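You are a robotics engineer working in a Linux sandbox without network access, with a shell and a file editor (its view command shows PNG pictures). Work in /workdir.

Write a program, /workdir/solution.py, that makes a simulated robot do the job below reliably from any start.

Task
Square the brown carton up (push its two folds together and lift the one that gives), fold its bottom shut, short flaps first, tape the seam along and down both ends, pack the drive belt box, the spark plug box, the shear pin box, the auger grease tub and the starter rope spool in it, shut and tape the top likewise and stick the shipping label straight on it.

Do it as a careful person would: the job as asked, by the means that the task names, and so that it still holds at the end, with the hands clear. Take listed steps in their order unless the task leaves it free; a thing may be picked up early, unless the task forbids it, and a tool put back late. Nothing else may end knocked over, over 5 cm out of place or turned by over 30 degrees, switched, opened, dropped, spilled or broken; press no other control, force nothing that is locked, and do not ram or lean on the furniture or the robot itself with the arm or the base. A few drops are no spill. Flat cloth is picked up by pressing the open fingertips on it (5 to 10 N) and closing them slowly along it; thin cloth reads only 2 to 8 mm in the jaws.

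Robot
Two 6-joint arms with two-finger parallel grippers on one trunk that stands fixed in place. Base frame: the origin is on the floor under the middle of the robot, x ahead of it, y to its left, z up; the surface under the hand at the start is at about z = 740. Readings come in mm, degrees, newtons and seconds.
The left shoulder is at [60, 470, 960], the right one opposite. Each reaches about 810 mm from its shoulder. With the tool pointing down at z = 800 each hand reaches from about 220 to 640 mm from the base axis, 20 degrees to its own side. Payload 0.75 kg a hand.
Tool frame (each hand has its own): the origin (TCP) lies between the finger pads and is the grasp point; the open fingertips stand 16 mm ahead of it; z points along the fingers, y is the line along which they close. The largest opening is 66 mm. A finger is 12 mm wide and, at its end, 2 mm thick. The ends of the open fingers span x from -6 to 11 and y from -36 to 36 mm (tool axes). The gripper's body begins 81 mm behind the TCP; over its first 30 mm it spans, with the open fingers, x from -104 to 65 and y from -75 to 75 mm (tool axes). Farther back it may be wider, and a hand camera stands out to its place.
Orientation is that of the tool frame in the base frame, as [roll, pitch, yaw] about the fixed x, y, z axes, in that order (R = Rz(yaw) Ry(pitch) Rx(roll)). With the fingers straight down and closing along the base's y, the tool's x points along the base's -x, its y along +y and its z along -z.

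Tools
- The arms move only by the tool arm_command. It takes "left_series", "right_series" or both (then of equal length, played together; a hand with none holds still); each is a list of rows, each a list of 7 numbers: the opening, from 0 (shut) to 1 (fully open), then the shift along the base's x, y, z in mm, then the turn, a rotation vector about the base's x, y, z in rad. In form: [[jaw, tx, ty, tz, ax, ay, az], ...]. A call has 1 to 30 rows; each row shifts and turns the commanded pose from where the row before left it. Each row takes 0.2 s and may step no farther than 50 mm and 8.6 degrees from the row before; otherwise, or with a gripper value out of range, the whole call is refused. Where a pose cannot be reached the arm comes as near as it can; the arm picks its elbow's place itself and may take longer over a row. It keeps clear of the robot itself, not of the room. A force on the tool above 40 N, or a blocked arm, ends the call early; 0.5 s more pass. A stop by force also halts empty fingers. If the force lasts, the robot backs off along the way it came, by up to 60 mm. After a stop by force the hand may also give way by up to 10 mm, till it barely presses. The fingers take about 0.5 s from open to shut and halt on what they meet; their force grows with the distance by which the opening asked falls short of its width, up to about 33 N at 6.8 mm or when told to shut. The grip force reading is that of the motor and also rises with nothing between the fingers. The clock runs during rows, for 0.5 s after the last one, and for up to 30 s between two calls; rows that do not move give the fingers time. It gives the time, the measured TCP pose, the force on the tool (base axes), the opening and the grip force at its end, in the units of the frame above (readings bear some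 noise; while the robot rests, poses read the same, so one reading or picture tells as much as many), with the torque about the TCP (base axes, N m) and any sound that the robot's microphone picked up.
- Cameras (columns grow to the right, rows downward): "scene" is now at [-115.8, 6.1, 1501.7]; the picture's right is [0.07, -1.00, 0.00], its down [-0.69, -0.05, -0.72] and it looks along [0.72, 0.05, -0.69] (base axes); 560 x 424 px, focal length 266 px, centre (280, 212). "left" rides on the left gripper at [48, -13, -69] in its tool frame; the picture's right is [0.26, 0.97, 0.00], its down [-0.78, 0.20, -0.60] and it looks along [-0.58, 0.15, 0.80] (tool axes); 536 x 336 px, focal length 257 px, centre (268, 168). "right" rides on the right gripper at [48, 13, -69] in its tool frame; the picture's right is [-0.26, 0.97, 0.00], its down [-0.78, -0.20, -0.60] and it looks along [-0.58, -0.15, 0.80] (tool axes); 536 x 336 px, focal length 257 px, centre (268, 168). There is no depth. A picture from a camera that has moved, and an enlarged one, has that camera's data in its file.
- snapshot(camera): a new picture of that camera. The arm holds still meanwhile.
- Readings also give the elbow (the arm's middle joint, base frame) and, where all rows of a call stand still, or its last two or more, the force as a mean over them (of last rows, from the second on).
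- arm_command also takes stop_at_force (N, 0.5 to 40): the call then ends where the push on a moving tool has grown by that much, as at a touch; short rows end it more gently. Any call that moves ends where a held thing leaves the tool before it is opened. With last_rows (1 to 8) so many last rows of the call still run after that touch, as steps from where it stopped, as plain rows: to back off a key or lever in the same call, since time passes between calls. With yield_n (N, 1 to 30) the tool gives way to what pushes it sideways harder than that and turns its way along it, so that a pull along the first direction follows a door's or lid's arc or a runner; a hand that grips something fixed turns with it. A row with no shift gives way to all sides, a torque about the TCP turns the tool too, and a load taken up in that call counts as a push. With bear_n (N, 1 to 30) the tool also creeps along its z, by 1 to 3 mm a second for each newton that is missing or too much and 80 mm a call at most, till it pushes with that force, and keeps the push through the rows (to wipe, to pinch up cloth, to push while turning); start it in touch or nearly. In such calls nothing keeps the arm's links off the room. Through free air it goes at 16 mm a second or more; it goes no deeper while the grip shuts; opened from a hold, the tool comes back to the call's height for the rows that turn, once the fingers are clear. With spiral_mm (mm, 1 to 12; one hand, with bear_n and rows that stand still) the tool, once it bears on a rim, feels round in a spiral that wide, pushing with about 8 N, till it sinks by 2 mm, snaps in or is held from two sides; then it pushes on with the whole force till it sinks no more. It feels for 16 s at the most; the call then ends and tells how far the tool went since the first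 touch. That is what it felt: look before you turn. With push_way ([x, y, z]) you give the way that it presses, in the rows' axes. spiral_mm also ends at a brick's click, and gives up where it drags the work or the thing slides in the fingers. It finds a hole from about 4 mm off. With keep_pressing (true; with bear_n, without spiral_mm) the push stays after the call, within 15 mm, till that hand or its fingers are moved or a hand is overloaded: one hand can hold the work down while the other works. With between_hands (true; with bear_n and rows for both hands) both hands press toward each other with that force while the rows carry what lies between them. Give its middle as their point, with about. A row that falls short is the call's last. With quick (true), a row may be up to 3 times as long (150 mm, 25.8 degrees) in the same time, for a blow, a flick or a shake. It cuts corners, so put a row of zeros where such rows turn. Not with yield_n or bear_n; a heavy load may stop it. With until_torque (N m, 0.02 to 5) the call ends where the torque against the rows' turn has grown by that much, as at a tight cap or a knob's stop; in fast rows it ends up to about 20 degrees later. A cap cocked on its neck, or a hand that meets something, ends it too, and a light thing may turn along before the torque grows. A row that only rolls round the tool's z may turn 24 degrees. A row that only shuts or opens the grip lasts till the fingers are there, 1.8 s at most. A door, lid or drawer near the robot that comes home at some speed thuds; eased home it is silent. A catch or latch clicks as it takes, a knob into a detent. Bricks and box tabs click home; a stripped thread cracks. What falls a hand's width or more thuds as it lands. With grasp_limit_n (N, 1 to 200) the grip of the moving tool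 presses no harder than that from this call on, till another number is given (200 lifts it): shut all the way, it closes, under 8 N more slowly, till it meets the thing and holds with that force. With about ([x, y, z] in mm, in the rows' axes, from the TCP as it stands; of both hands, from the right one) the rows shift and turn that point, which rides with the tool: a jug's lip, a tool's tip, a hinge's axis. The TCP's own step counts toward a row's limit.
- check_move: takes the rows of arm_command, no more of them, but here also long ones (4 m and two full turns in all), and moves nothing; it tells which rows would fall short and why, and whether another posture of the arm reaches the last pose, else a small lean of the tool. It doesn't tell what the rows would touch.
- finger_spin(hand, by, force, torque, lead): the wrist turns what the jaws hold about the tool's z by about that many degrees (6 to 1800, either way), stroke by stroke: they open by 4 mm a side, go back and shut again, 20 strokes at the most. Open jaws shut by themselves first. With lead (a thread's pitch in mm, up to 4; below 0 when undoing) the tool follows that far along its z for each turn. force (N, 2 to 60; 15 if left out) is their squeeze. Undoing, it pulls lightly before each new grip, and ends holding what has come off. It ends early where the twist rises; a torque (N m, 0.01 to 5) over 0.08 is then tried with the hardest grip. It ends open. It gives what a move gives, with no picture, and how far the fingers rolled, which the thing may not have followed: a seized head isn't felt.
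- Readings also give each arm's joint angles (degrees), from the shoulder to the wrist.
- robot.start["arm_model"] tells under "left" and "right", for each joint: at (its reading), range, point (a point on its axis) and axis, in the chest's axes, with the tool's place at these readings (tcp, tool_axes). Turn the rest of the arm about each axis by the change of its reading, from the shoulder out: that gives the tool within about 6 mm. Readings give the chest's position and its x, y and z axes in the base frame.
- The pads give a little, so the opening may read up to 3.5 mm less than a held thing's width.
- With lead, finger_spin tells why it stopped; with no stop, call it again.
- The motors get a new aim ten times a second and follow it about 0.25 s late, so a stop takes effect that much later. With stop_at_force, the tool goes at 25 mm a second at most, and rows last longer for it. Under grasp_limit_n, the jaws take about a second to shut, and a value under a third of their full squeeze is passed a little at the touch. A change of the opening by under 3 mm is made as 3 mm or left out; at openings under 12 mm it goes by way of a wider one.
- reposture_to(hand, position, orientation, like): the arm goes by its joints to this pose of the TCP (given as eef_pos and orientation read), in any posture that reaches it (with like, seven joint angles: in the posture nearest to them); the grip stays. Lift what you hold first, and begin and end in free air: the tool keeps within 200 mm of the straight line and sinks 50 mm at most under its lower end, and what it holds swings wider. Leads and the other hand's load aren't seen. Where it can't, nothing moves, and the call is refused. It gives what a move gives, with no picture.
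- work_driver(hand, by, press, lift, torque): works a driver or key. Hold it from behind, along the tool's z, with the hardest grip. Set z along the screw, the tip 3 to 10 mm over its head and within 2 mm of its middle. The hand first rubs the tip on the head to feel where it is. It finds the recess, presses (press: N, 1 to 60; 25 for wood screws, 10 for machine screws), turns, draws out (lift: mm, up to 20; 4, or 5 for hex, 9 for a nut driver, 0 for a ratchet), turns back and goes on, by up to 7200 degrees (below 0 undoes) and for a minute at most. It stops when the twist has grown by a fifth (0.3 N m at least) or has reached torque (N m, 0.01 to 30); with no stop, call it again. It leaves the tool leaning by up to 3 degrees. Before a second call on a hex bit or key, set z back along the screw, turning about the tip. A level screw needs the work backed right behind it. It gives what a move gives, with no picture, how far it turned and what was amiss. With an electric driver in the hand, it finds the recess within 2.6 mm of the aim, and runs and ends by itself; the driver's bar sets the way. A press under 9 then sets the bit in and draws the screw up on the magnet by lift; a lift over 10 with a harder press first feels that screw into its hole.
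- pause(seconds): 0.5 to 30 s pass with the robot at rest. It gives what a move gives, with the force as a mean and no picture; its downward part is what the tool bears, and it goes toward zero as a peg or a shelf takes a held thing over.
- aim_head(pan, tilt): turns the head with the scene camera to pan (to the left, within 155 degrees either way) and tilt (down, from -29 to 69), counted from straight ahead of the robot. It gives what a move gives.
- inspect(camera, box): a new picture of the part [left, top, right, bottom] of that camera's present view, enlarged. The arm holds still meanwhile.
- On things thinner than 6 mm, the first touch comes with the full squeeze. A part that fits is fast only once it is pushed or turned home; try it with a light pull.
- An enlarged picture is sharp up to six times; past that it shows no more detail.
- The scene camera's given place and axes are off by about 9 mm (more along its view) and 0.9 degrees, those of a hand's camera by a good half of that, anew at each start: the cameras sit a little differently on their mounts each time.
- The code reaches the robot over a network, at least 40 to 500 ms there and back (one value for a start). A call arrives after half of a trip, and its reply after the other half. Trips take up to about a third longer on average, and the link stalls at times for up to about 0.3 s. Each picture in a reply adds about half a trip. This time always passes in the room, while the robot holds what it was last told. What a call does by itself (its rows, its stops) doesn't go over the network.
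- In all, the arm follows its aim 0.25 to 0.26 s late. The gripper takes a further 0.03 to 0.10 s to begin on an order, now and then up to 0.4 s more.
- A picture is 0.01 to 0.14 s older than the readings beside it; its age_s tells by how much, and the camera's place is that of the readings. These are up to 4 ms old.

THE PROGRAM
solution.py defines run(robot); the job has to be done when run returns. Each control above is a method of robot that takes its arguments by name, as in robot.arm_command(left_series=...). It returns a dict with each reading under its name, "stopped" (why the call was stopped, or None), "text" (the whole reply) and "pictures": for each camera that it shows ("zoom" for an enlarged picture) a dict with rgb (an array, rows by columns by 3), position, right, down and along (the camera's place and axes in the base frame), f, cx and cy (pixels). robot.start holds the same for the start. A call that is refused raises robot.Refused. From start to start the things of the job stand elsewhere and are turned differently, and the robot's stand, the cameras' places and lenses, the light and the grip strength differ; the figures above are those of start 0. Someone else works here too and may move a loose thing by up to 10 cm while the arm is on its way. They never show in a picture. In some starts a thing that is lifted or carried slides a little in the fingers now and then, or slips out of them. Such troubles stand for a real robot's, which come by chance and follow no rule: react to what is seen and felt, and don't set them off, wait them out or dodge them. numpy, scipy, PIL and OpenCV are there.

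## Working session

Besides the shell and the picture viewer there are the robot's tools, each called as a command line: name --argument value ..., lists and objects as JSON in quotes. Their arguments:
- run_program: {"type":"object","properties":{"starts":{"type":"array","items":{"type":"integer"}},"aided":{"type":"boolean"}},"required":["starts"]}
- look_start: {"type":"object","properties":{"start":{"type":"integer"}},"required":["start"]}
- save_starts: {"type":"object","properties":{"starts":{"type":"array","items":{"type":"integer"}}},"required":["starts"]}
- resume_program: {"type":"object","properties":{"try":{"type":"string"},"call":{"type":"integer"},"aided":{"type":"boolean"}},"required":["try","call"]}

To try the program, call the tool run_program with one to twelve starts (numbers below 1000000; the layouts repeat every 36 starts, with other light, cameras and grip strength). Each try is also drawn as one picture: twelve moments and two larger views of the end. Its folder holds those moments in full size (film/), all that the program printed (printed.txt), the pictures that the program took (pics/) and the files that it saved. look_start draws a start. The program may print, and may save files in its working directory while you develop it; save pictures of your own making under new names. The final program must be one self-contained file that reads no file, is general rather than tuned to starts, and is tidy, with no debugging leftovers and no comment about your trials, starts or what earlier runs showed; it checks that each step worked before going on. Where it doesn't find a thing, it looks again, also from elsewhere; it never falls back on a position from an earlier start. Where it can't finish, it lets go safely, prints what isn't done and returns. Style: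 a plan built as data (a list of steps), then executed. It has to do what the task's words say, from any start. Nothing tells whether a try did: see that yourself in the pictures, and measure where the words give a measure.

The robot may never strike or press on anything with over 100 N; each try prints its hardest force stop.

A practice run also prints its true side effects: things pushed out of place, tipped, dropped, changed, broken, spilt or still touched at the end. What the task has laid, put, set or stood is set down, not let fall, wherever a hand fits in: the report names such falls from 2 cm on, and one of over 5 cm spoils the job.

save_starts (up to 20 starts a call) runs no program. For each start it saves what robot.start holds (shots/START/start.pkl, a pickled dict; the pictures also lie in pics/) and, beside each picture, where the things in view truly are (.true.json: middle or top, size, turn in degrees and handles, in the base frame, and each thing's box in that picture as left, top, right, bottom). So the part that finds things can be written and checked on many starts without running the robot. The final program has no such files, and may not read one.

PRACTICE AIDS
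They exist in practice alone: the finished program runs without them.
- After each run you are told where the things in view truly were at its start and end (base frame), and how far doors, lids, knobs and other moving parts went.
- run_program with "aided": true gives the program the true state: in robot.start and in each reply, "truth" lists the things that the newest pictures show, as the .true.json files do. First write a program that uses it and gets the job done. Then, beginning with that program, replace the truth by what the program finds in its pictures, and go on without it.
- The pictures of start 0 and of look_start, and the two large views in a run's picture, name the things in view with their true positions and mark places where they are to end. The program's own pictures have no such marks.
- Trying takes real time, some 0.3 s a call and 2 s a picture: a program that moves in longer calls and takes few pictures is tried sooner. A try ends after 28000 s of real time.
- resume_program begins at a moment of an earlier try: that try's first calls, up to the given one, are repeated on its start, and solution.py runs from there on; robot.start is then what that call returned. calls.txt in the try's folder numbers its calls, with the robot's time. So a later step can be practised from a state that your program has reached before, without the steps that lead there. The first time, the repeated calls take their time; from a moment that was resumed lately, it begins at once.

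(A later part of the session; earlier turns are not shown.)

```bash
cd /workdir; cat s2/h_plan.py s2/e_eyes.py; cat s2/f_find.py
```

```text
# ---------------------------------------------------------------- the plan

Step = namedtuple('Step', 'title do is_done arguments tries relies_on', defaults=((), 3, ()))


def after(first, *steps):
    """A step, and others that rely on it: it is checked again whenever one of those runs into trouble."""
    return [first, *(step._replace(relies_on=(first, *step.relies_on)) for step in steps)]


def slide(purpose, place, within):
    return Step(f'slide the carton into reach {purpose}', Job.slide_to, Job.is_at, (place, within), 5)


def spread(end):
    return Step(f'spread the long {end} flaps', Job.spread_long_flaps, Job.long_flaps_are_spread)


def shut(end):
    return [Step(f'fold the short {end} flaps down', Job.crease_short_flaps, Job.short_flaps_stay_down),
            Step(f'fold the long {end} flaps', Job.fold_long_flaps, Job.long_flaps_are_folded)]


def tape(end):
    return after(Step('see that the tape gun lies ready', Job.right_gun, Job.gun_is_ready, tries=7),
                 *after(slide(f'to start taping its {end}', START_PLACE, 12),
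                        Step('take the tape gun', Job.take_gun, Job.holds_gun, tries=4),
                        Step(f'tape the {end} from one end', Job.tape, Job.is_taped, ('start',), 5)),
                 *after(slide(f'to finish taping its {end}', FINISH_PLACE, 24),
                        Step(f'tape the {end} to the other end', Job.tape, Job.is_taped, ('finish',), 5)),
                 Step('put the tape gun back', Job.put_gun_back, Job.gun_is_back, tries=4))


MAKE_ROOM = Step('make room for the carton', Job.put_a_good_aside, Job.goods_are_at_hand, tries=14)
PLAN = [Step('calibrate the arms and cameras', Job.calibrate, Job.is_calibrated),
        Step('look over the bench', Job.find_everything, Job.knows_the_bench),
        MAKE_ROOM,
        *after(Step('draw the flat carton into reach', Job.drag_flat_carton, Job.lies_to_hand, tries=6),
               Step('square the carton up', Job.square_up, Job.is_squared)),
        Step('stand it bottom up', Job.stand_up, Job.stands),
        *after(slide('to fold its bottom', FOLDING_PLACE, 16),
               Step('fold the short bottom flaps in', Job.fold_short_flaps_in, Job.short_flaps_are_in),
               spread('bottom'),
               *shut('bottom')),
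        *tape('bottom'),
        Step('turn the carton over', Job.turn_over, Job.is_upright, relies_on=(slide('to turn it over', FINISH_PLACE, 24),)),
        *after(slide('to pack it', PACKING_PLACE, 14),
               spread('top'),
               *(Step(f'pack the {name}', Job.pack, Job.is_packed, (i,), 4, (MAKE_ROOM,))
                 for i, (name, *_) in enumerate(GOODS)),
               *shut('top')),
        *tape('top'),
        *after(Step('slide the carton into reach to label it', Job.slide_to, Job.can_be_labelled, (LABELLING_PLACE, 15), 5),
               Step('take the label', Job.take_label, Job.holds_label)),
        Step('lay the label on the carton', Job.lay_label, Job.label_is_on),
        Step('press the label on', Job.press_label, Job.label_is_pressed)]


def attempt(title, action, *arguments):
    """Tells whether an action went through without trouble."""
    try:
        action(*arguments)
    except Stuck as trouble:
        print(f'Trouble as I {title}: {trouble}.')
        return False
    return True


def carry_out(job, step):
    """Tries a step until its check holds; tells whether it does."""
    for _ in range(step.tries):
        if step.is_done(job, *step.arguments):
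            return True
        if not attempt(step.title, step.do, job, *step.arguments):
            attempt('draw back', job.recover)
            for earlier in step.relies_on:
                if not step.is_done(job, *step.arguments):
                    carry_out(job, earlier)
    return step.is_done(job, *step.arguments)


def run(robot):
    job = Job(robot)
    for i, step in enumerate(PLAN):
        if not carry_out(job, step):
            attempt('let go', job.let_go)
            print('Not done:', '; '.join(step.title for step in PLAN[i:]))
            return
    print('The carton is packed, taped and labelled.')


# ---------------------------------------------------------------- looking

# Postures, left and right, from which the hand cameras see the bench at many angles.
SURVEY_POSTURES = [((63, 39, 61, -49, 89, -150), (34, -5, 92, 16, 88, 63)),
                   ((55, 33, 48, -28, 78, -123), (22, -7, 111, 10, 53, 129)),
                   ((51, -3, 132, -80, 36, -44), (50, 31, 61, -16, 62, 150)),
                   ((24, 16, 80, 21, 75, 12), (60, 17, 78, 10, 67, 105)),
                   ((32, 21, 72, -2, 76, 96), (46, 51, 37, 40, 88, 22)),
                   ((7, 14, 104, 45, 71, 95), (72, 19, 75, -33, 75, -78)),
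                   ((39, 0, 110, -24, 51, 104), (54, 16, 97, -49, 32, -148)),
                   ((39, 39, 35, 25, 90, 129), (29, 10, 90, 26, 82, -30))]
UNSEEN = [STAND, Block(Pose([450, 0, 780]), (600, 1400, 80)), *Leaflet(Pose([590, 0, TABLE])).blocks()]


class Cameras:
    """Takes pictures and gives them with the true places of their cameras."""

    def __init__(self, rig):
        self.rig = rig
        self.scene_error = np.zeros(6)
        self.scene, self.bench = None, None
        self.field = None  # where things may lie: the bench, with the strip of it that the robot's stand can hide
        self.wood = dict.fromkeys(('scene', *HANDS), np.zeros(3))

    def whole(self):
        self.scene = View(self.rig.call('snapshot', camera='scene')['pictures']['scene'], self.wood['scene'])
        self.scene.place = nudged(self.scene.given, self.scene_error)
        return self.scene

    def zoom(self, point, radius):
        """An enlarged picture from the scene camera that shows so many millimetres around a point."""
        size = vec(*self.scene.rgb.shape[1::-1])
        depth = (point - self.scene.place.p) @ self.scene.place.R[:, 2]
        half = np.clip(self.scene.f * radius / depth, 35, 200) * size / size[1]
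        middle = np.clip(self.scene.pixels(point), half, size - half)
        part = [int(round(v)) for v in (*(middle - half), *(middle + half))]
        view = View(self.rig.call('inspect', camera='scene', box=part)['pictures']['zoom'], self.wood['scene'])
        view.place = nudged(view.given, self.scene_error)
        return view

    def tiles(self):
        return [self.zoom(vec(x, y, TABLE), 150) for x in (330, 580) for y in (480, 160, -160, -480)]

    def overview(self):
        return [self.zoom(vec(450, y, TABLE), 245) for y in (400, 0, -400)]

    def mount(self, hand, view):
        return forward(hand, self.rig.read_joints(hand)).inv() @ view.given

    def from_hand(self, hand):
        view = View(self.rig.call('snapshot', camera=hand)['pictures'][hand], self.wood[hand])
        view.place = nudged(self.rig.pose(hand) @ self.mount(hand, view), self.rig.arms[hand].mount)
        return view

    def calibrate(self):
        """Finds the joints' offsets and the cameras' true places, by tying what the hands see to what the head sees."""
        self.rig.call('aim_head', pan=0, tilt=52)
        self.scene_error = np.zeros(6)
        self.whole()
        views, ties = {'scene': self.tiles(), 'left': [], 'right': []}, []
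        grain = Grain(views['scene'])
        for postures in SURVEY_POSTURES:
            self.rig.travel(dict(zip(HANDS, np.array(postures, float))), UNSEEN)
            for hand in HANDS:
                view = self.from_hand(hand)
                views[hand].append(view)
                tie = grain.tie(view, 7.2)
                if tie:
                    ties.append((hand, self.rig.read_joints(hand), self.mount(hand, view), *tie))
        self.rig.travel(dict.fromkeys(HANDS, HOME), UNSEEN)
        if min(sum(tie[0] == hand for tie in ties) for hand in HANDS) < 4:
            raise Stuck('a hand camera does not find the bench')
        x = calibrate(ties, grain.place)
        for arm, own in zip(self.rig.arms.values(), x[:24].reshape(2, 12)):
            arm.offset, arm.mount = own[:6], own[6:]
        self.scene_error, self.bench, self.field = x[24:], grain.bench(), grain.bench(60)
        self.wood = {camera: wood_tones(own) for camera, own in views.items()}
        self.whole()


CLEAR, SURE, LIKELY, GLIMPSED = 0.65, 0.55, 0.3, 0.07  # how much of a thing a view shows
HAND_CAMERA = vec(48, 0, -69)  # in the tool's axes
LOOKOUTS = np.vstack([grid([230], range(450, -301, -150), [TABLE]), grid((380, 540), (400, 130, -130, -400), [TABLE])])
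TAPE_SPOTS = {'start': [grid(range(-102, -30, 4), (-8, 8), [3])],
              'finish': [grid(range(-102, 103, 4), (-8, 8), [3]), grid([HALF[0]], (-8, 8), range(-34, -9, 3))]}


class Eyes:
    """What is known of the things on the bench, and the looks that renew it."""

    def __init__(self, robot):
        self.rig = Rig(robot)
        self.cameras = Cameras(self.rig)
        self.goods = [Good(*good) for good in GOODS]
        self.gun, self.feeder, self.leaflet = Gun(), Feeder(), Leaflet()
        self.carton = None
        self.doubted = None  # the pose of a thing that a look from close by did not bear out

    def obstacles(self, *without):
        things = [*self.goods, self.carton, self.gun, self.feeder, self.leaflet]
        return [STAND] + [block for thing in things if thing and thing not in without for block in thing.blocks()]

    def park(self, *hands):
        self.rig.travel(dict.fromkeys(sorted(hands or HANDS, key=lambda h: -self.rig.pose(h).p[2]), HOME), self.obstacles())

    def find_everything(self):
        likeness = Likeness(self.cameras.whole(), Leaflet.parts)
        guesses = [level(x, y, TABLE, 0) for x, y in grid(range(480, 840, 20), range(-400, 401, 50))]
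        leaflet = likeness.fit(max(guesses, key=likeness.total))
        self.leaflet.pose = leaflet.pose if leaflet.share > LIKELY else None
        self.find_carton()
        self.find_things()

    # -------------------------------------------- the rigid things

    def looks(self, thing, views):
        """Views in which to seek a thing: those at hand, of where it was, of the whole bench, and from the hands."""
        yield views
        if thing.pose:
            yield [self.close_look(thing, thing.pose)]
        yield self.cameras.overview()
        for spot in LOOKOUTS:
            yield self.look_from_above(spot)

    def close_look(self, thing, pose):
        return self.cameras.zoom(pose @ thing.middle, thing.radius)

    def look_from_above(self, spot):
        """The view of a spot from a free hand, if one can get there, with as little as can be in the line of sight."""
        def option(hand, lean, roll):
            outward = azimuth(spot - SHOULDER[hand])
            pose = Pose(spot, axes(leaning(heading(outward), lean), heading(outward + 90 + roll))) @ Pose(vec(50, 0, -290))
            line = np.linspace(spot, pose @ HAND_CAMERA, 30)[3:]
            room = min(30, *(block.distance(line).min() for block in (STAND, *self.carton.blocks())))
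            return 0.3 * lean + 0.05 * abs(roll) - room, [pose]

        free = [hand for hand, arm in self.rig.arms.items() if not len(arm.held)]
        variants = [{hand: [option(hand, lean, roll) for lean in (0, 15, 30) for roll in range(-135, 136, 45)]}
                    for hand in free]
        try:
            choice = self.rig.choose(variants, self.obstacles(), [], dict.fromkeys(free, OPENING), 30)
        except Stuck:
            return []
        (hand, way), = choice.items()
        self.rig.travel({hand: way.postures[0]}, self.obstacles(), {hand: OPENING})
        view = self.cameras.from_hand(hand)
        self.park(hand)
        return [view]

    def sight(self, thing, view):
        """Where a view shows a thing best: on the bench, in the carton, on the carton while that is flat, or fallen over."""
        flat = self.carton.is_flat
        blocks = self.obstacles(thing, *self.goods, flat and self.carton)[1:]
        if self.gun.grip:
            blocks += self.gun.blocks_at(self.rig.pose('right') @ self.gun.grip.inv())
        sighting = search(view, thing.parts, thing.z, thing.yaws, self.cameras.field, blocks)
        if flat and sighting.pose and self.carton.blocks()[0].distance(vec(*sighting.pose.p[:2], TABLE + 5)) < -4:
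            return search(view, thing.parts, thing.z + FLAT_TOP - TABLE, thing.yaws, self.cameras.field, blocks)
        if thing is self.gun and thing.taken_at and sighting.share < CLEAR:
            for tilt in thing.falls:
                parts = [(tilt @ points, colour) for points, colour in thing.shielded]
                share, pose = search(view, parts, TABLE, thing.yaws, self.cameras.field, blocks, Shielded)
                sighting = best_of([sighting, Sighting(share, pose and pose @ tilt)])
        return sighting

    def settles(self, sighting):
        """Whether a sighting is as good as can be had; little shows of what lies in the carton or close to the stand."""
        share, pose = sighting
        return share > SURE or share > LIKELY and (self.carton.holds(pose.p) or STAND.distance(pose.p) < 50)

    def follow_up(self, thing, seen):
        """Looks again at a thing that was only glimpsed: enlarged, and then from a hand."""
        if seen.share > GLIMPSED and not self.settles(seen):
            seen = best_of([seen, self.sight(thing, self.close_look(thing, seen.pose))])
            if not self.settles(seen):
                seen = best_of([seen, *(self.sight(thing, view) for view in self.look_from_above(seen.pose @ thing.middle))])
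        return seen

    def find(self, thing, views=()):
        best = NOTHING
        for more in self.looks(thing, views):
            best = best_of([best, self.follow_up(thing, best_of(self.sight(thing, view) for view in more))])
            if self.settles(best):
                break
        if best.share < LIKELY:
            raise Stuck(f'the {thing.name} is not to be seen')
        thing.pose, thing.packed = best.pose, self.carton.holds(best.pose.p)

    def find_things(self):
        views = self.cameras.overview()
        for thing in (self.gun, self.feeder, *self.goods):
            if not (thing.packed or thing.grip):
                self.find(thing, views)

    def shows_in_carton(self, good):
        view = self.cameras.zoom(good.pose.p, 110)
        return Likeness(view, good.parts, view.hidden(good.pose.p, self.carton.blocks())).fit(good.pose).share > GLIMPSED

    def stays(self, thing, hand):
        """Whether a look from close by shows a thing in its place; glare may hide one end of a good."""
        was = thing.pose
        if thing is self.carton:
            likeness = self.look_at_carton(thing)
            return all(was.gap(likeness.place(likeness.place(thing, False), True).pose) < vec(8, 4))
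        is_good = thing in self.goods
        likeness = Likeness(self.cameras.from_hand(hand) if is_good else self.close_look(thing, was), thing.parts)
        seen = likeness.fit(was, len(thing.yaws) > 1)
        return likeness.share(was) > 0 and all(was.gap(seen.pose) < vec(30 if is_good and seen.share < CLEAR else 8, 6))

    def check_place(self, thing, hand):
        """Makes sure that a thing is still where a hand is about to work on it.

        The arm can spoil this look; so it is left out for a doubted place at which a free look has since found the thing.
        """
        doubted, self.doubted = self.doubted, None
        if not (doubted and max(doubted.gap(thing.pose)) < 3 or self.stays(thing, hand)):
            self.doubted = thing.pose
            raise Stuck(f'the {thing.name} seems to have been moved')

    def find_gun_in_hand(self):
        """Finds how the gun has swung and slid in the jaws."""
        tool, gun = self.rig.pose('right'), self.gun
        view = self.cameras.zoom(tool @ gun.grip.inv() @ vec(-80, 30, 0), 130)
        likeness, scale = Likeness(view, gun.head), view.f / length(tool.p - view.place.p)

        def grip(x):
            return GUN_GRIP.turned(Y, x[0]).turned(Z, x[1]).shifted(vec(x[2], 0, x[3]))

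        def score(x):
            return likeness.total(tool @ grip(x).inv()) / scale ** 2 - vec(0, 40, 2, 2) @ np.square(x)

        guess = max((vec(swing, 0, 0, 0) for swing in range(-51, 31, 3)), key=score)
        found = grip(climb(score, guess, vec(2, 1, 3, 3), 3)[1])
        if likeness.share(tool @ found.inv()) < SURE:
            raise Stuck('the tape gun is not to be seen in the hand')
        gun.grip, self.rig.arms['right'].held = found, placed(found.inv(), GUN_BALLS)

    # -------------------------------------------- the carton, its tape and its label

    def look_at_carton(self, carton):
        return CartonLikeness(self.cameras.zoom(carton.middle, 190), self.leaflet.blocks())

    def fit_carton(self, guesses):
        """Fits the best of some guesses in a close view, and again if it lies off that view's middle."""
        likeness = self.look_at_carton(guesses[0])
        best = max(map(likeness.fit, guesses), key=lambda sighting: likeness.total(sighting.pose))
        if length(best.pose.middle - guesses[0].middle) > 35:
            return self.look_at_carton(best.pose).fit(best.pose)
        return best

    def postures(self):
        """The ways in which the carton may lie or stand, from what has been done to it."""
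        if self.carton is None:
            return [Carton.lying(0 * Z, 0)]
        if max(*self.carton.flaps, *self.carton.far_flaps) > 30:
            return [self.carton]
        lying = [Carton.lying(0 * Z, self.carton.rim.yaw, shear) for shear in (2, 35, 80)]
        return [*lying, Carton(level(0, 0, ON_FLAPS, self.carton.rim.yaw), 88, [0] * 4, [0] * 4)]

    def guess_carton(self):
        """The likeliest places and postures of the carton, from the brown that the scene camera shows on the bench."""
        view = self.cameras.whole()
        likeness = CartonLikeness(view, self.leaflet.blocks())
        spots = CHART[::10, ::10][MID_BENCH[::10, ::10]]
        pixel = view.pixels(spots[sample(blur(likeness.brown, 20), view.pixels(spots)[None]).argmax()])
        guesses = []
        for posture, swing in itertools.product(self.postures(), range(0, 180, 45)):
            shift = on_level(view.place, view.rays(pixel), posture.middle[2]) - posture.middle
            guesses.append(likeness.place(posture.changed(vec(*shift[:2], swing, 0, 0, 0, 0, 0)), False))
        guesses = sorted(guesses, key=lambda guess: -likeness.area(guess.panels()))[:2]
        return [guess.changed(swing * np.eye(8)[2]) for guess in guesses for swing in (0, 180)]

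    def find_carton(self):
        best = self.fit_carton([self.carton]) if self.carton else NOTHING
        if best.share < 0.5:
            best = best_of([best, self.fit_carton(self.guess_carton())])
        if best.share < LIKELY:
            raise Stuck('the carton is not to be seen')
        self.carton = best.pose.facing_left() if best.pose.stands else best.pose

    def tape_lies(self, part):
        """Whether the tape covers the seam, and the near end wall, as far as a part of the taping should have brought it."""
        view = self.cameras.zoom(self.carton.rim.p, 130)
        orange = np.float32(view.shows('orange'))
        return all(sample(orange, view.pixels(self.carton.rim @ spots)[None]).mean() > 0.92 for spots in TAPE_SPOTS[part])

    def label_waits(self, hand):
        return Likeness(self.cameras.from_hand(hand), [(LABEL, 'white')]).share(self.feeder.pose) > 0.05

    def find_label_in_hand(self):
        """Finds how the label, which hangs straight down, has turned and slid in the jaws."""
        tool = self.rig.pose('right')
        hanging = tool @ self.feeder.grip.inv()
        label = Likeness(self.cameras.zoom(hanging.p, 90), [(LABEL, 'pale')]).fit(hanging)
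        if label.share > SURE:
            self.feeder.grip = label.pose.inv() @ tool

    def find_label(self):
        """The label's pose in the frame of the carton's rim; None if it is not on the top."""
        rim = self.carton.rim
        view, top = self.cameras.zoom(rim.p, 130), Block(rim, (150, 110, 60))
        label = search(view, [(LABEL, 'white')], rim.p[2] + BOARD, range(0, 180, 15), top, self.leaflet.blocks())
        return rim.inv() @ label.pose if label.share > SURE else None
```

```bash
cd /workdir; cat s2/b_rig.py; cat s2/z_dev.py
```

```text
# ---------------------------------------------------------------- moving the arms

# In degrees: what each joint gives for a newton metre on the tool, and how it sags and sticks under the arm's own weight.
COMPLIANCE = vec(0.3, 0.25, 0.22, 0.5, 0.3, 2.0)
SAG = vec(0, 0.11, 0.05, 0.3, 0.25, 0)
FRICTION, FRICTION_GROWTH = vec(0.19, 0.43, 0.22, 0.15, 0.22, 0.17), vec(0, 0.06, 0.05, 0.1, 0, 0)
HOME = vec(5, -15, 110, 0, 80, 0)
NO_FORCE = np.zeros(3)

Way = namedtuple('Way', 'score margin path postures')


def softness(hand, q, force, load):
    """Degrees by which each joint is sent beyond its place: to push with a force, against sag and against friction."""
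    run, elbow, wrist = limbs(hand, q + 0.01 * np.eye(7, 6))
    lifting = 8 * elbow[:, 2] + 17.5 * wrist[:, 2] + 5.5 * run.p[:, 2]
    work = np.array([run.p @ (force + load * Z), lifting, load * run.p[:, 2]])
    push, own, carried = np.degrees(work[:, :6] - work[:, 6:]) / 10
    return COMPLIANCE * push, SAG * own, FRICTION + FRICTION_GROWTH * np.abs(own + carried)


def joint_track(hand, postures):
    """Postures a row apart that go by the joints through the given ones."""
    track = [postures[0]]
    for a, b in zip(postures, postures[1:]):
        run = forward(hand, np.linspace(a, b, 9))
        shift, spin = np.max([run[i].gap(run[i + 1]) for i in range(8)], axis=0) * 8
        track += list(np.linspace(a, b, 2 + int(max(shift / 40, spin / 7.5, np.abs(b - a).max() / 10)))[1:])
    return np.array(track)


def nearly_straight(bend):
    """A posture in free air with the wrist bent a little one way or the other."""
    return vec(5, -15, 125, 0, 20 * np.sign(bend), 0)


def spare(room):
    """The least room along a track beyond what is wanted, which is little at its ends and 25 mm on the way."""
    ramp = 2.0 * np.arange(len(room)) - 4
    return (room - np.minimum(25, np.minimum(room[0] + ramp, room[-1] + ramp[::-1]))).min()


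class Arm:
    """What is known of one arm and its hand."""

    def __init__(self):
        self.offset = np.zeros(6)  # true joint angles less the readings
        self.mount = np.zeros(6)  # true place of the hand camera against the given one
        self.aim = None  # the posture that it was last sent to, while it presses on something
        self.lag, self.strain = np.zeros(6), np.zeros(6)
        self.opening = OPENING
        self.load, self.held = 0.0, np.zeros((0, 4))  # the weight of what it holds, and balls around that in the tool's axes

    def unload(self):
        self.load, self.held = 0.0, np.zeros((0, 4))


class Rig:
    """The two arms. Goals are true poses; joint offsets, friction and softness are made up for in the rows."""

    def __init__(self, robot):
        self.robot = robot
        self.reply = dict(robot.start)
        self.arms = {h: Arm() for h in HANDS}
        self.sounds = ''

    def call(self, name, **arguments):
        try:
            reply = getattr(self.robot, name)(**arguments)
        except self.robot.Refused as refusal:
            raise Stuck(f'{name} was refused: {refusal}') from None
        self.reply.update(reply)
        self.sounds += str(reply.get('heard') or '')
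        return reply

    def read_joints(self, hand):
        """The motors' angles, refined by the finer reading of the tool's pose."""
        q = np.delete(self.reply[hand + '_joint angles'], 2)
        R = Rotation.from_euler('xyz', self.reply[hand + '_orientation'], degrees=True).as_matrix()
        finer = wrap(inverse(hand, Pose(self.reply[hand + '_eef_pos'], R), np.sign(q[4]) or 1) - q)
        return q + finer if np.abs(finer).max() < 1 else q

    def joints(self, hand):
        return self.read_joints(hand) + self.arms[hand].offset

    def pose(self, hand):
        return forward(hand, self.joints(hand))

    def tip(self, hand):
        return self.pose(hand) @ (TIP * Z)

    def width(self, hand):
        return self.reply[hand + '_width']

    def is_borne(self, hand, force=20):
        """Whether something under the hand pushes it up with more than so many newtons."""
        return self.reply[hand + '_contact_force'][2] > force

    def aim(self, hand):
        return self.joints(hand) if self.arms[hand].aim is None else self.arms[hand].aim

    def goal(self, hand):
        """Where the hand is, or is meant to be while it presses."""
        return forward(hand, self.aim(hand))

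    def commands(self, hand, track, push):
        """Poses to command along a track of true postures, building up a push (N) over the first rows."""
        arm = self.arms[hand]
        out = []
        for i, q in enumerate(track):
            give, sag, friction = softness(hand, q, push, arm.load)
            if i:
                change = (give - arm.strain) / max(1, min(4, len(track)) - i)
                arm.strain = arm.strain + change
                arm.lag = np.clip(arm.lag + 12 * (q - track[i - 1] + change), -friction, friction)
            out.append(q + sag + arm.strain + arm.lag)
        run = forward(hand, np.array(out) - arm.offset)
        return [run[i] for i in range(len(out))]

    def drive(self, tracks, push):
        """Plays tracks of postures together; a stop or a row that falls short raises Stuck."""
        runs = subdivide({h: self.commands(h, t, push.get(h, NO_FORCE)) for h, t in tracks.items()}, 49, 8.5)
        rows = {h + '_series': np.c_[np.full(len(run.p) - 1, self.arms[h].opening / OPENING), np.diff(run.p, axis=0),
                                     rotvec(run.R[1:] @ run.R[:-1].transpose(0, 2, 1))].tolist() for h, run in runs.items()}
        for h, track in tracks.items():
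            self.arms[h].aim = track[-1] if h in push else None
        for i in range(0, len(next(iter(rows.values()))), 30):
            reply = self.call('arm_command', **{name: series[i:i + 30] for name, series in rows.items()})
            if reply['stopped'] or 'out of reach' in reply['text']:
                for h in tracks:
                    self.arms[h].aim, self.arms[h].lag, self.arms[h].strain = None, np.zeros(6), np.zeros(6)
                raise Stuck(f'a move ended early: {reply["stopped"] or "out of reach"}')

    def move(self, paths, step=25.0, push=None, jaws=None, rest=0):
        """Moves hands along straight lines through waypoints; push gives the force of each hand that is in touch."""
        paths, push, jaws = {h: p if isinstance(p, list) else [p] for h, p in paths.items()}, push or {}, jaws or {}
        for h in (*push, *jaws):
            paths.setdefault(h, [self.goal(h)])
        tracks = {}
        for h, run in subdivide({h: [self.goal(h)] + p for h, p in paths.items()}, step, min(6.5, step / 2)).items():
            track = follow(h, run, np.sign(self.aim(h)[4]))
            track += 360 * np.round((self.aim(h) - track[0]) / 360)
            if slack(track) < min(-5, slack(track[0]) - 1):
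                raise Stuck(f'the {h} hand cannot reach {np.round(run.p[-1])}')
            tracks[h] = np.vstack([track] + [track[-1]] * rest)
        for h, opening in jaws.items():
            self.arms[h].opening = opening
        self.drive(tracks, push)

    def press(self, push, rest=3):
        self.move({}, push=push, rest=rest)

    def bear_down(self, hand, force):
        """Presses a hand on what it touches until it reads about so many newtons."""
        push = 0
        for _ in range(2):
            push += 0.7 * (force - self.reply[hand + '_contact_force'][2])
            self.press({hand: -push * Z})

    def wait(self, seconds):
        self.call('pause', seconds=seconds)

    def grip(self, jaws):
        self.move({}, jaws=jaws, rest=3)

    def limit_grip(self, hand, force):
        still = [self.arms[hand].opening / OPENING, *[0] * 6]
        self.call('arm_command', grasp_limit_n=force, **{hand + '_series': [still] * 4})

    def settle(self, goals, within=2.0):
        """Corrects free hands until they are within some millimetres of their goals."""
        for _ in range(3):
            off = {h: g for h, g in goals.items() if max(self.pose(h).gap(g)) > within and not self.is_borne(h)}
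            if off:
                self.move(off)

    def balls(self, hand, track, opening=None):
        """Balls around the fingers with what they hold, and around the rest of the arm."""
        arm = self.arms[hand]
        fingers, body = arm_balls(hand, track, arm.opening if opening is None else opening)
        return np.concatenate([fingers, placed(forward(hand, np.atleast_2d(track)), arm.held)], 1), body

    def room(self, hand, track, blocks):
        """For each posture of a track, the room to the blocks and to the other arm where it is now."""
        balls = np.concatenate(self.balls(hand, track), 1)
        others = np.concatenate(self.balls(OTHER[hand], self.joints(OTHER[hand])), 1)
        to_shoulder = clearance(balls[:, :-LINK_BALLS], [SHOULDERS[hand]])
        return np.min([clearance(balls, blocks), to_shoulder, between(balls, others)], axis=0)

    def apart(self, tracks, openings):
        """For each step of two tracks, the room between the arms."""
        steps = np.arange(max(map(len, tracks.values())))
        tracks = {h: track.take(steps, 0, mode='clip') for h, track in tracks.items()}
        return between(*(np.concatenate(self.balls(h, track, openings.get(h)), 1) for h, track in tracks.items()))

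    def route(self, hand, q, blocks):
        """A track through free air to a posture, over whatever is in the way; None if there is none."""
        def raised(posture, degrees):
            return posture - degrees * np.eye(6)[1]

        def drawn_in(posture, lift):
            return np.r_[raised(HOME, lift)[:3], posture[3:]]

        now, best = self.joints(hand), (-np.inf, None)
        lifts = [(8, 0), (0, 8), (8, 8), (18, 0), (0, 18), (18, 18), (30, 30)]
        detours = [[]] + [[raised(now, a), raised(q, b)] for a, b in lifts]
        detours += [[raised(now, a), drawn_in(now, a), drawn_in(q, a), raised(q, a)] for a in (0, 12, 25)]
        for detour in detours:
            track = joint_track(hand, [now, *detour, q])
            room = self.room(hand, track, [BENCH, *blocks])
            if room.min() >= min(5, room[0] - 5, room[-1] - 5) and spare(room) > best[0]:
                best = spare(room), track
            if best[0] >= 0:
                break
        return best[1]

    def travel(self, postures, blocks, openings=None):
        """Takes hands to postures by their joints: together where that is safe, else one after the other."""
        openings = {h: (openings or {}).get(h, self.arms[h].opening) for h in postures}
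        postures = {h: q for h, q in postures.items()
                    if np.abs(self.joints(h) - q).max() > 2.5 or openings[h] != self.arms[h].opening}
        for hand in postures:
            self.arms[hand].opening = openings[hand]
        if len(postures) == 2 and all(self.joints(h)[4] * q[4] > 0 for h, q in postures.items()):
            tracks = {h: self.route(h, q, blocks) for h, q in postures.items()}
            if all(track is not None for track in tracks.values()) and spare(self.apart(tracks, {}) - 15) >= 0:
                return self.drive(tracks, {})
        for hand, q in postures.items():
            if self.joints(hand)[4] * q[4] < 0:
                self.go(hand, nearly_straight(-q[4]), blocks)
                self.reposture(hand, nearly_straight(q[4]))
            self.go(hand, q, blocks)

    def go(self, hand, q, blocks):
        track = self.route(hand, q, blocks)
        if track is None:
            raise Stuck(f'the {hand} hand has no free way')
        self.drive({hand: track}, {})

    def reposture(self, hand, q):
        """Swings the wrist through its straight position, which rows cannot do."""
        arm, now = self.arms[hand], self.joints(hand)
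        pose = forward(hand, q - arm.offset)
        self.call('reposture_to', hand=hand, position=pose.p.tolist(), like=np.insert(q - arm.offset, 2, 0).tolist(),
                  orientation=Rotation.from_matrix(pose.R).as_euler('xyz', degrees=True).tolist())
        arm.aim, arm.lag, arm.strain = None, FRICTION * np.sign(q - now), np.zeros(6)

    def ways(self, hand, options, blocks, touched, opening, enough, breadth=0):
        """The best ways for a hand to follow one of some paths, given as (cost, waypoints); a low score is good.

        The margin is the least of the joints' slack and the room left. The fingers may meet the bench and the touched blocks.
        """
        found = []
        for cost, path in sorted(options, key=lambda option: option[0]):
            if found and cost - enough > min(way.score for way in found) + breadth:
                break
            corners = Pose([p.p for p in path], [p.R for p in path])
            for bend in (1, -1):
                postures = inverse(hand, corners, bend)
                if slack(postures) < -2:
                    continue
                track = follow(hand, subdivide({hand: path}, 30, 12)[hand], bend)
                read = track - self.arms[hand].offset
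                margin = min(enough, slack(read) - 1, slack(track) + 2, (bend * read[:, 4]).min() - 12)
                if margin > 0:
                    fingers, body = self.balls(hand, track, opening)
                    margin = min(margin, clearance(fingers, blocks).min(), clearance(body, [BENCH, *blocks, *touched]).min(),
                                 clearance(body[:, :-LINK_BALLS], [SHOULDERS[hand]]).min())
                if margin > 0:
                    score = cost + 0.005 * np.abs(track[0] - HOME).sum() + (bend < 0) - margin
                    found.append(Way(score, margin, path, postures))
        return sorted(found, key=lambda way: way.score)

    def choose(self, variants, blocks, touched, openings, enough=12.0):
        """Among variants, each {hand: options}, the best {hand: way} in which the arms keep clear of each other."""
        found = []
        for variant in variants:
            ways, breadth = [], 8 * (len(variant) - 1)
            for hand, options in variant.items():
                ways.append(self.ways(hand, options, blocks, touched, openings[hand], enough, breadth) if all(ways) else [])
            found += [(sum(way.score for way in together), dict(zip(variant, together)))
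                      for together in itertools.product(*ways)]
        best = np.inf, None
        for score, choice in sorted(found, key=lambda pair: pair[0]):
            if score - enough >= best[0]:
                break
            tracks = {hand: way.postures for hand, way in choice.items()}
            gap = min(enough, self.apart(tracks, openings).min() - 3) if len(tracks) == 2 else enough
            if gap > 0 and score - gap < best[0]:
                best = score - gap, choice
        if best[1] is None:
            raise Stuck('the hands cannot get there')
        return best[1]


# ================================================================ development harness
import pickle, time, base64, zlib, traceback
np.set_printoptions(precision=1, suppress=True, linewidth=220)
def log(*a):
    with open('log.txt', 'a') as f: _print(*a, file=f)
def I(v): return ' '.join('%d' % round(x) for x in v)
def freeze(o):
    if isinstance(o, Sighting): o = tuple(o)
    if isinstance(o, (list, tuple)): return type(o)(freeze(v) for v in o)
    if isinstance(o, dict): return {k: freeze(v) for k, v in o.items()}
    if isinstance(o, View): return {'__class': 'View', **freeze({k: o.__dict__[k] for k in ('f', 'middle', 'place', 'given', 'wood')})}
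    if hasattr(o, '__dict__') and type(o).__name__ in globals(): return {'__class': type(o).__name__, **freeze(o.__dict__)}
    return o
def thaw(o):
    if isinstance(o, (list, tuple)): return type(o)(thaw(v) for v in o)
    if isinstance(o, dict):
        d = {k: thaw(v) for k, v in o.items() if k != '__class'}
        if '__class' not in o: return d
        x = object.__new__(globals()[o['__class']]); x.__dict__.update(d); return x
    return o
SIDE_NAMES = ('left', 'front', 'right', 'back')
def true_carton(V, old=None):
    """V: name -> truth entry"""
    V = {k[13:]: t for k, t in V.items() if k.startswith('brown carton')}
    t = V['left wall']['now'] if 'left wall' in V else V['right wall']['now'] if 'right wall' in V else 180 - V['back wall']['now'] if 'back wall' in V else None
    if t is None: return None
    C = Carton(Pose(0 * Z), t, [np.nan] * 4, [np.nan] * 4); a, b = [], []
    for s, n in enumerate(SIDE_NAMES):
        k = '' if n == 'front' else n + ' wall'
        if k in V: a.append(C.wall(s) @ (-WALL / 2 * Z)); b.append(V[k]['centre'])
        for far, e in ((False, 'bottom'), (True, 'top')):
            f = V.get(f'{n} {e} flap')
            if f:
                (C.far_flaps if far else C.flaps)[s] = f['now']; F = C.flap(s, f['now'], far)
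                a += [F.p, F @ (38 * Z), F @ (50 * X), F @ (-50 * X)]; b += [f['pivot'], f['centre'], vec(*f['pivot']) + 50 * unit(f['axis']), vec(*f['pivot']) - 50 * unit(f['axis'])]
    if len(a) < 4: return None
    a, b = np.array(a), np.array(b, float)
    R = Rotation.align_vectors(b - b.mean(0), a - a.mean(0))[0].as_matrix(); C.rim = Pose(b.mean(0) - R @ a.mean(0), R)
    if R[2, 2] < -0.8: C = C.from_other_end()
    if C.stands: C = C.facing_left()
    return C
def true_gun(g, s0=None):
    c, h = vec(*g['centre']), vec(*g['handles'][0])
    if s0 is None:
        R = turn(Z, g['yaw']); return Pose(c + R @ vec(141.5, -50.5, 0), R)
    d = unit(c - h); w = unit(np.cross(d, s0)); t = np.cross(w, d)
    R = np.column_stack([d, t, w]) @ turn(Z, -np.degrees(np.arctan2(17.4, 93)))
    return Pose(c + R @ vec(141.5, -50.5, 0), R)
def show_carton(C):
    if C is None: return 'none'
    return f"{I(C.rim.p if C.stands else C.middle)} m{C.rim.yaw:.0f} t{C.shear:.0f} up{C.rim.R[2,2]:.2f} fl {C.flaps.round()} far {C.far_flaps.round()}"
class DevRig(Rig):
    def __init__(s, robot):
        Rig0.__init__(s, robot); s.n = OPT.get('call0', 0); s.T = {}; s.hist = []; s.shown = None; s.now = {}; s.tag = ''
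    def call(s, name, **kw):
        r = Rig0.call(s, name, **kw); s.n += 1
        s.now = {t['name']: t for t in r.get('truth', [])}; s.T.update(s.now)
        s.hist.append((s.n, name, s.tag, {k: v for k, v in r.items() if k not in ('pictures', 'arm_model', 'text')}))
        if r.get('stopped') or 'out of reach' in r['text']: log('   !!', r['text'].split('\n')[0][:250], r.get('stopped'))
        return r
    def drive(s, tracks, push):
        heard = len(s.sounds)
        try: Rig0.drive(s, tracks, push)
        finally:
            o = f"  #{s.n}"
            for h, t in tracks.items():
                m = s.tip(h); o += f" |{h[0]} {I(m)} e {I(m - forward(h, t[-1]) @ (TIP * Z))} F {I(s.reply[h + '_contact_force'])} w{s.width(h):.0f}"
            if 'MOCK' not in globals() and s.now:
                try: w = show_carton(true_carton(s.now))
                except Exception: w = '?'
                if w != s.shown: o += ' || ' + w
                s.shown = w
            log(o, s.sounds[heard:] * ('MOCK' not in globals()))
Rig0, Rig = Rig, DevRig
class DevCameras(Cameras):
    taken = []
    def zoom(s, *a):
        v = Cameras0.zoom(s, *a); s.keep('scene', v); return v
    def whole(s):
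        v = Cameras0.whole(s); s.keep('whole', v); return v
    def from_hand(s, h):
        v = Cameras0.from_hand(s, h); s.keep(h, v); return v
    def keep(s, cam, v):
        if 'MOCK' not in globals():
            s.taken.append(dict(cam=cam, n=s.rig.n, f=v.f, middle=v.middle, wood=v.wood, place=(v.place.p, v.place.R), given=(v.given.p, v.given.R), png=cv2.imencode('.png', v.rgb, [cv2.IMWRITE_PNG_COMPRESSION, 1])[1], truth=s.rig.now))
Cameras0, Cameras = Cameras, DevCameras
def beliefs(job): return freeze({k: v for k, v in job.__dict__.items() if k not in ('rig', 'cameras')})
DEPTH = [0]
def record(name, report=None):
    method = getattr(Job, name)
    def wrapper(s, *a):
        t0 = time.process_time(); DEPTH[0] += 1; result = 'STUCK'
        args = [('good', s.goods.index(x)) if isinstance(x, Good) else len(x) if isinstance(x, list) else ('thing', type(x).__name__) if isinstance(x, (Carton, Thing)) else x for x in a]
        rec = dict(kind=name, args=args, tag=s.rig.tag, before=beliefs(s), arms=freeze(s.rig.arms), reply={k: v for k, v in s.rig.reply.items() if k not in ('pictures', 'arm_model', 'text', 'truth')})
        try:
            result = method(s, *a); return result
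        finally:
            DEPTH[0] -= 1
            try:
                if report: log(f'   {name} #{s.rig.n} {time.process_time() - t0:.1f}s', 'STUCK' * (isinstance(result, str)), report(s, result, rec, *a))
            except Exception: log('   report failed', name, traceback.format_exc()[-200:])
            if not DEPTH[0] and 'MOCK' not in globals():
                rec.update(views=list(s.cameras.taken), after=beliefs(s), T=dict(s.rig.T), result=freeze(result), scene_error=s.cameras.scene_error, wood=s.cameras.wood); s.cameras.taken.clear()
                with open('looks.pkl', 'ab') as f: pickle.dump(rec, f)
    wrapper.__name__ = name
    setattr(Job, name, wrapper); PLAN[:] = [p._replace(do=wrapper) if p.do is method else p for p in PLAN]
def true_pose(s, thing):
    t = s.rig.T.get({'tape gun': 'red tape gun', 'label': 'shipping label'}.get(thing.name, thing.name))
    return t and (true_gun(t) if thing is s.gun else level(*t['centre'], t['yaw'] + 90 * (thing is s.feeder)))
def show_thing(s, thing):
    P, T = thing.pose, true_pose(s, thing)
    return f"{thing.name} {P and I([*P.p, P.yaw])}" + (f" err {I([*(P.p - T.p), wrap(P.yaw - T.yaw, 180) * (len(thing.yaws) > 1)])}" if P and T else '')
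SHARES = []
def noting(cls, name):
    method = getattr(cls, name)
    def wrapper(s, *a):
        r = method(s, *a); SHARES.append(r.share if isinstance(r, Sighting) else r); return r
    setattr(cls, name, wrapper)
noting(Eyes, 'sight'); noting(Eyes, 'fit_carton')
def shares():
    o = 'q ' + ' '.join('%.2f' % q for q in SHARES); SHARES.clear(); return o
def report_carton(s, result, rec):
    T = true_carton(s.rig.now); E = thaw(rec['before']['carton'])
    return f"{shares()} {show_carton(s.carton).split(' far')[0]} | expected {show_carton(E).split(' far')[0]}" + (f" | true {show_carton(T).split(' far')[0]}" if T else '')
def report_grip(s, result, rec):
    g = s.gun.grip; o = f"{g.p} droop {np.degrees(np.arcsin(g.R[0, 2])):.0f}"
    if 'red tape gun' in s.rig.now:
        P = s.rig.pose('right'); T = true_gun(s.rig.now['red tape gun'], -P.R[:, 1]); o += f" roller err {I((P @ g.inv()).p - T.p)}"
    return o
def install():
    record('calibrate', lambda s, *a: f"{[a.offset for a in s.rig.arms.values()]} {s.cameras.scene_error} bench {I(s.cameras.bench.corners().min(0)[:2])} {I(s.cameras.bench.corners().max(0)[:2])} wood {[np.round(100 * w) for w in s.cameras.wood.values()]}")
    record('find_everything', lambda s, *a: f"leaflet {s.leaflet.pose and I([*s.leaflet.pose.p, s.leaflet.pose.yaw])} true {s.rig.T.get('leaflet', {}).get('centre')}")
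    record('find_things')
    record('find', lambda s, result, rec, thing, *a: f"{shares()} {show_thing(s, thing)} {'PACKED' * bool(getattr(thing, 'packed', 0))}")
    record('find_carton', report_carton)
    record('check_place', lambda s, result, rec, thing, hand: f"{type(thing).__name__} {'' if thing is s.carton else show_thing(s, thing)}")
    record('find_gun_in_hand', report_grip)
    record('shows_in_carton', lambda s, result, rec, thing: f'{result} {show_thing(s, thing)}')
    record('find_label_in_hand', lambda s, result, *a: f'{s.feeder.grip and s.feeder.grip.p} skew {s.feeder.grip and azimuth(s.feeder.grip.R[:, 2])}')
    record('tape_lies', lambda s, result, *a: result)
    record('label_waits', lambda s, result, *a: result)
    record('find_label', lambda s, result, *a: f"{result and I([*result.p, result.yaw])} true {s.rig.now.get('shipping label')}")
def run(robot):
    if not DEPTH[1:]: install(); DEPTH.append(1)
    job = Job(robot); first = 0; states = {}; t0 = time.time()
    if 'STATES' in globals():
        S = pickle.loads(zlib.decompress(base64.b64decode(STATES))); t = min(S, key=lambda t: abs(t - robot.start['clock']))
        first, job.rig.n, b, arms, (job.cameras.scene_error, job.cameras.wood, bench), job.rig.T, scene = S[t]; job.cameras.bench, job.cameras.field = thaw(bench); job.__dict__.update(thaw(b)); job.rig.arms = thaw(arms); log('resumed', t, robot.start['clock'])
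        first = [p.title for p in PLAN].index(first[0], max(0, first[1] - 4)); states = {k: v for k, v in S.items() if k < t}
        job.cameras.scene = thaw(scene); job.cameras.scene.rgb = np.zeros((424, 560, 3), np.uint8)
    try:
        for i, step in list(enumerate(PLAN))[first:]:
            if step.title == OPT.get('until'):
                if 'experiment' in globals(): experiment(job)
                break
            job.rig.tag = step.title; log(f"== {i} {step.title} #{job.rig.n} t{job.rig.reply['clock']:.0f} real {time.time() - t0:.0f}")
            states[job.rig.reply['clock']] = ((step.title, i), job.rig.n, beliefs(job), freeze(job.rig.arms), (job.cameras.scene_error, job.cameras.wood, freeze((job.cameras.bench, job.cameras.field))), dict(job.rig.T), freeze(job.cameras.scene))
            if not carry_out(job, step): print('NOT DONE', step.title); attempt('let go', job.let_go); break
        else: print('ALL DONE')
    except Exception:
        e = traceback.format_exc(); log(e); print('CRASH in', job.rig.tag, e[-300:])
    finally:
        pickle.dump(states, open('states.pkl', 'wb')); pickle.dump(job.rig.hist, open('hist.pkl', 'wb')); log(f"end #{job.rig.n} t{job.rig.reply['clock']:.0f} real {time.time() - t0:.0f}")
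_print = print
def print(*a): _print(*a); log('PRINT', *a)
```

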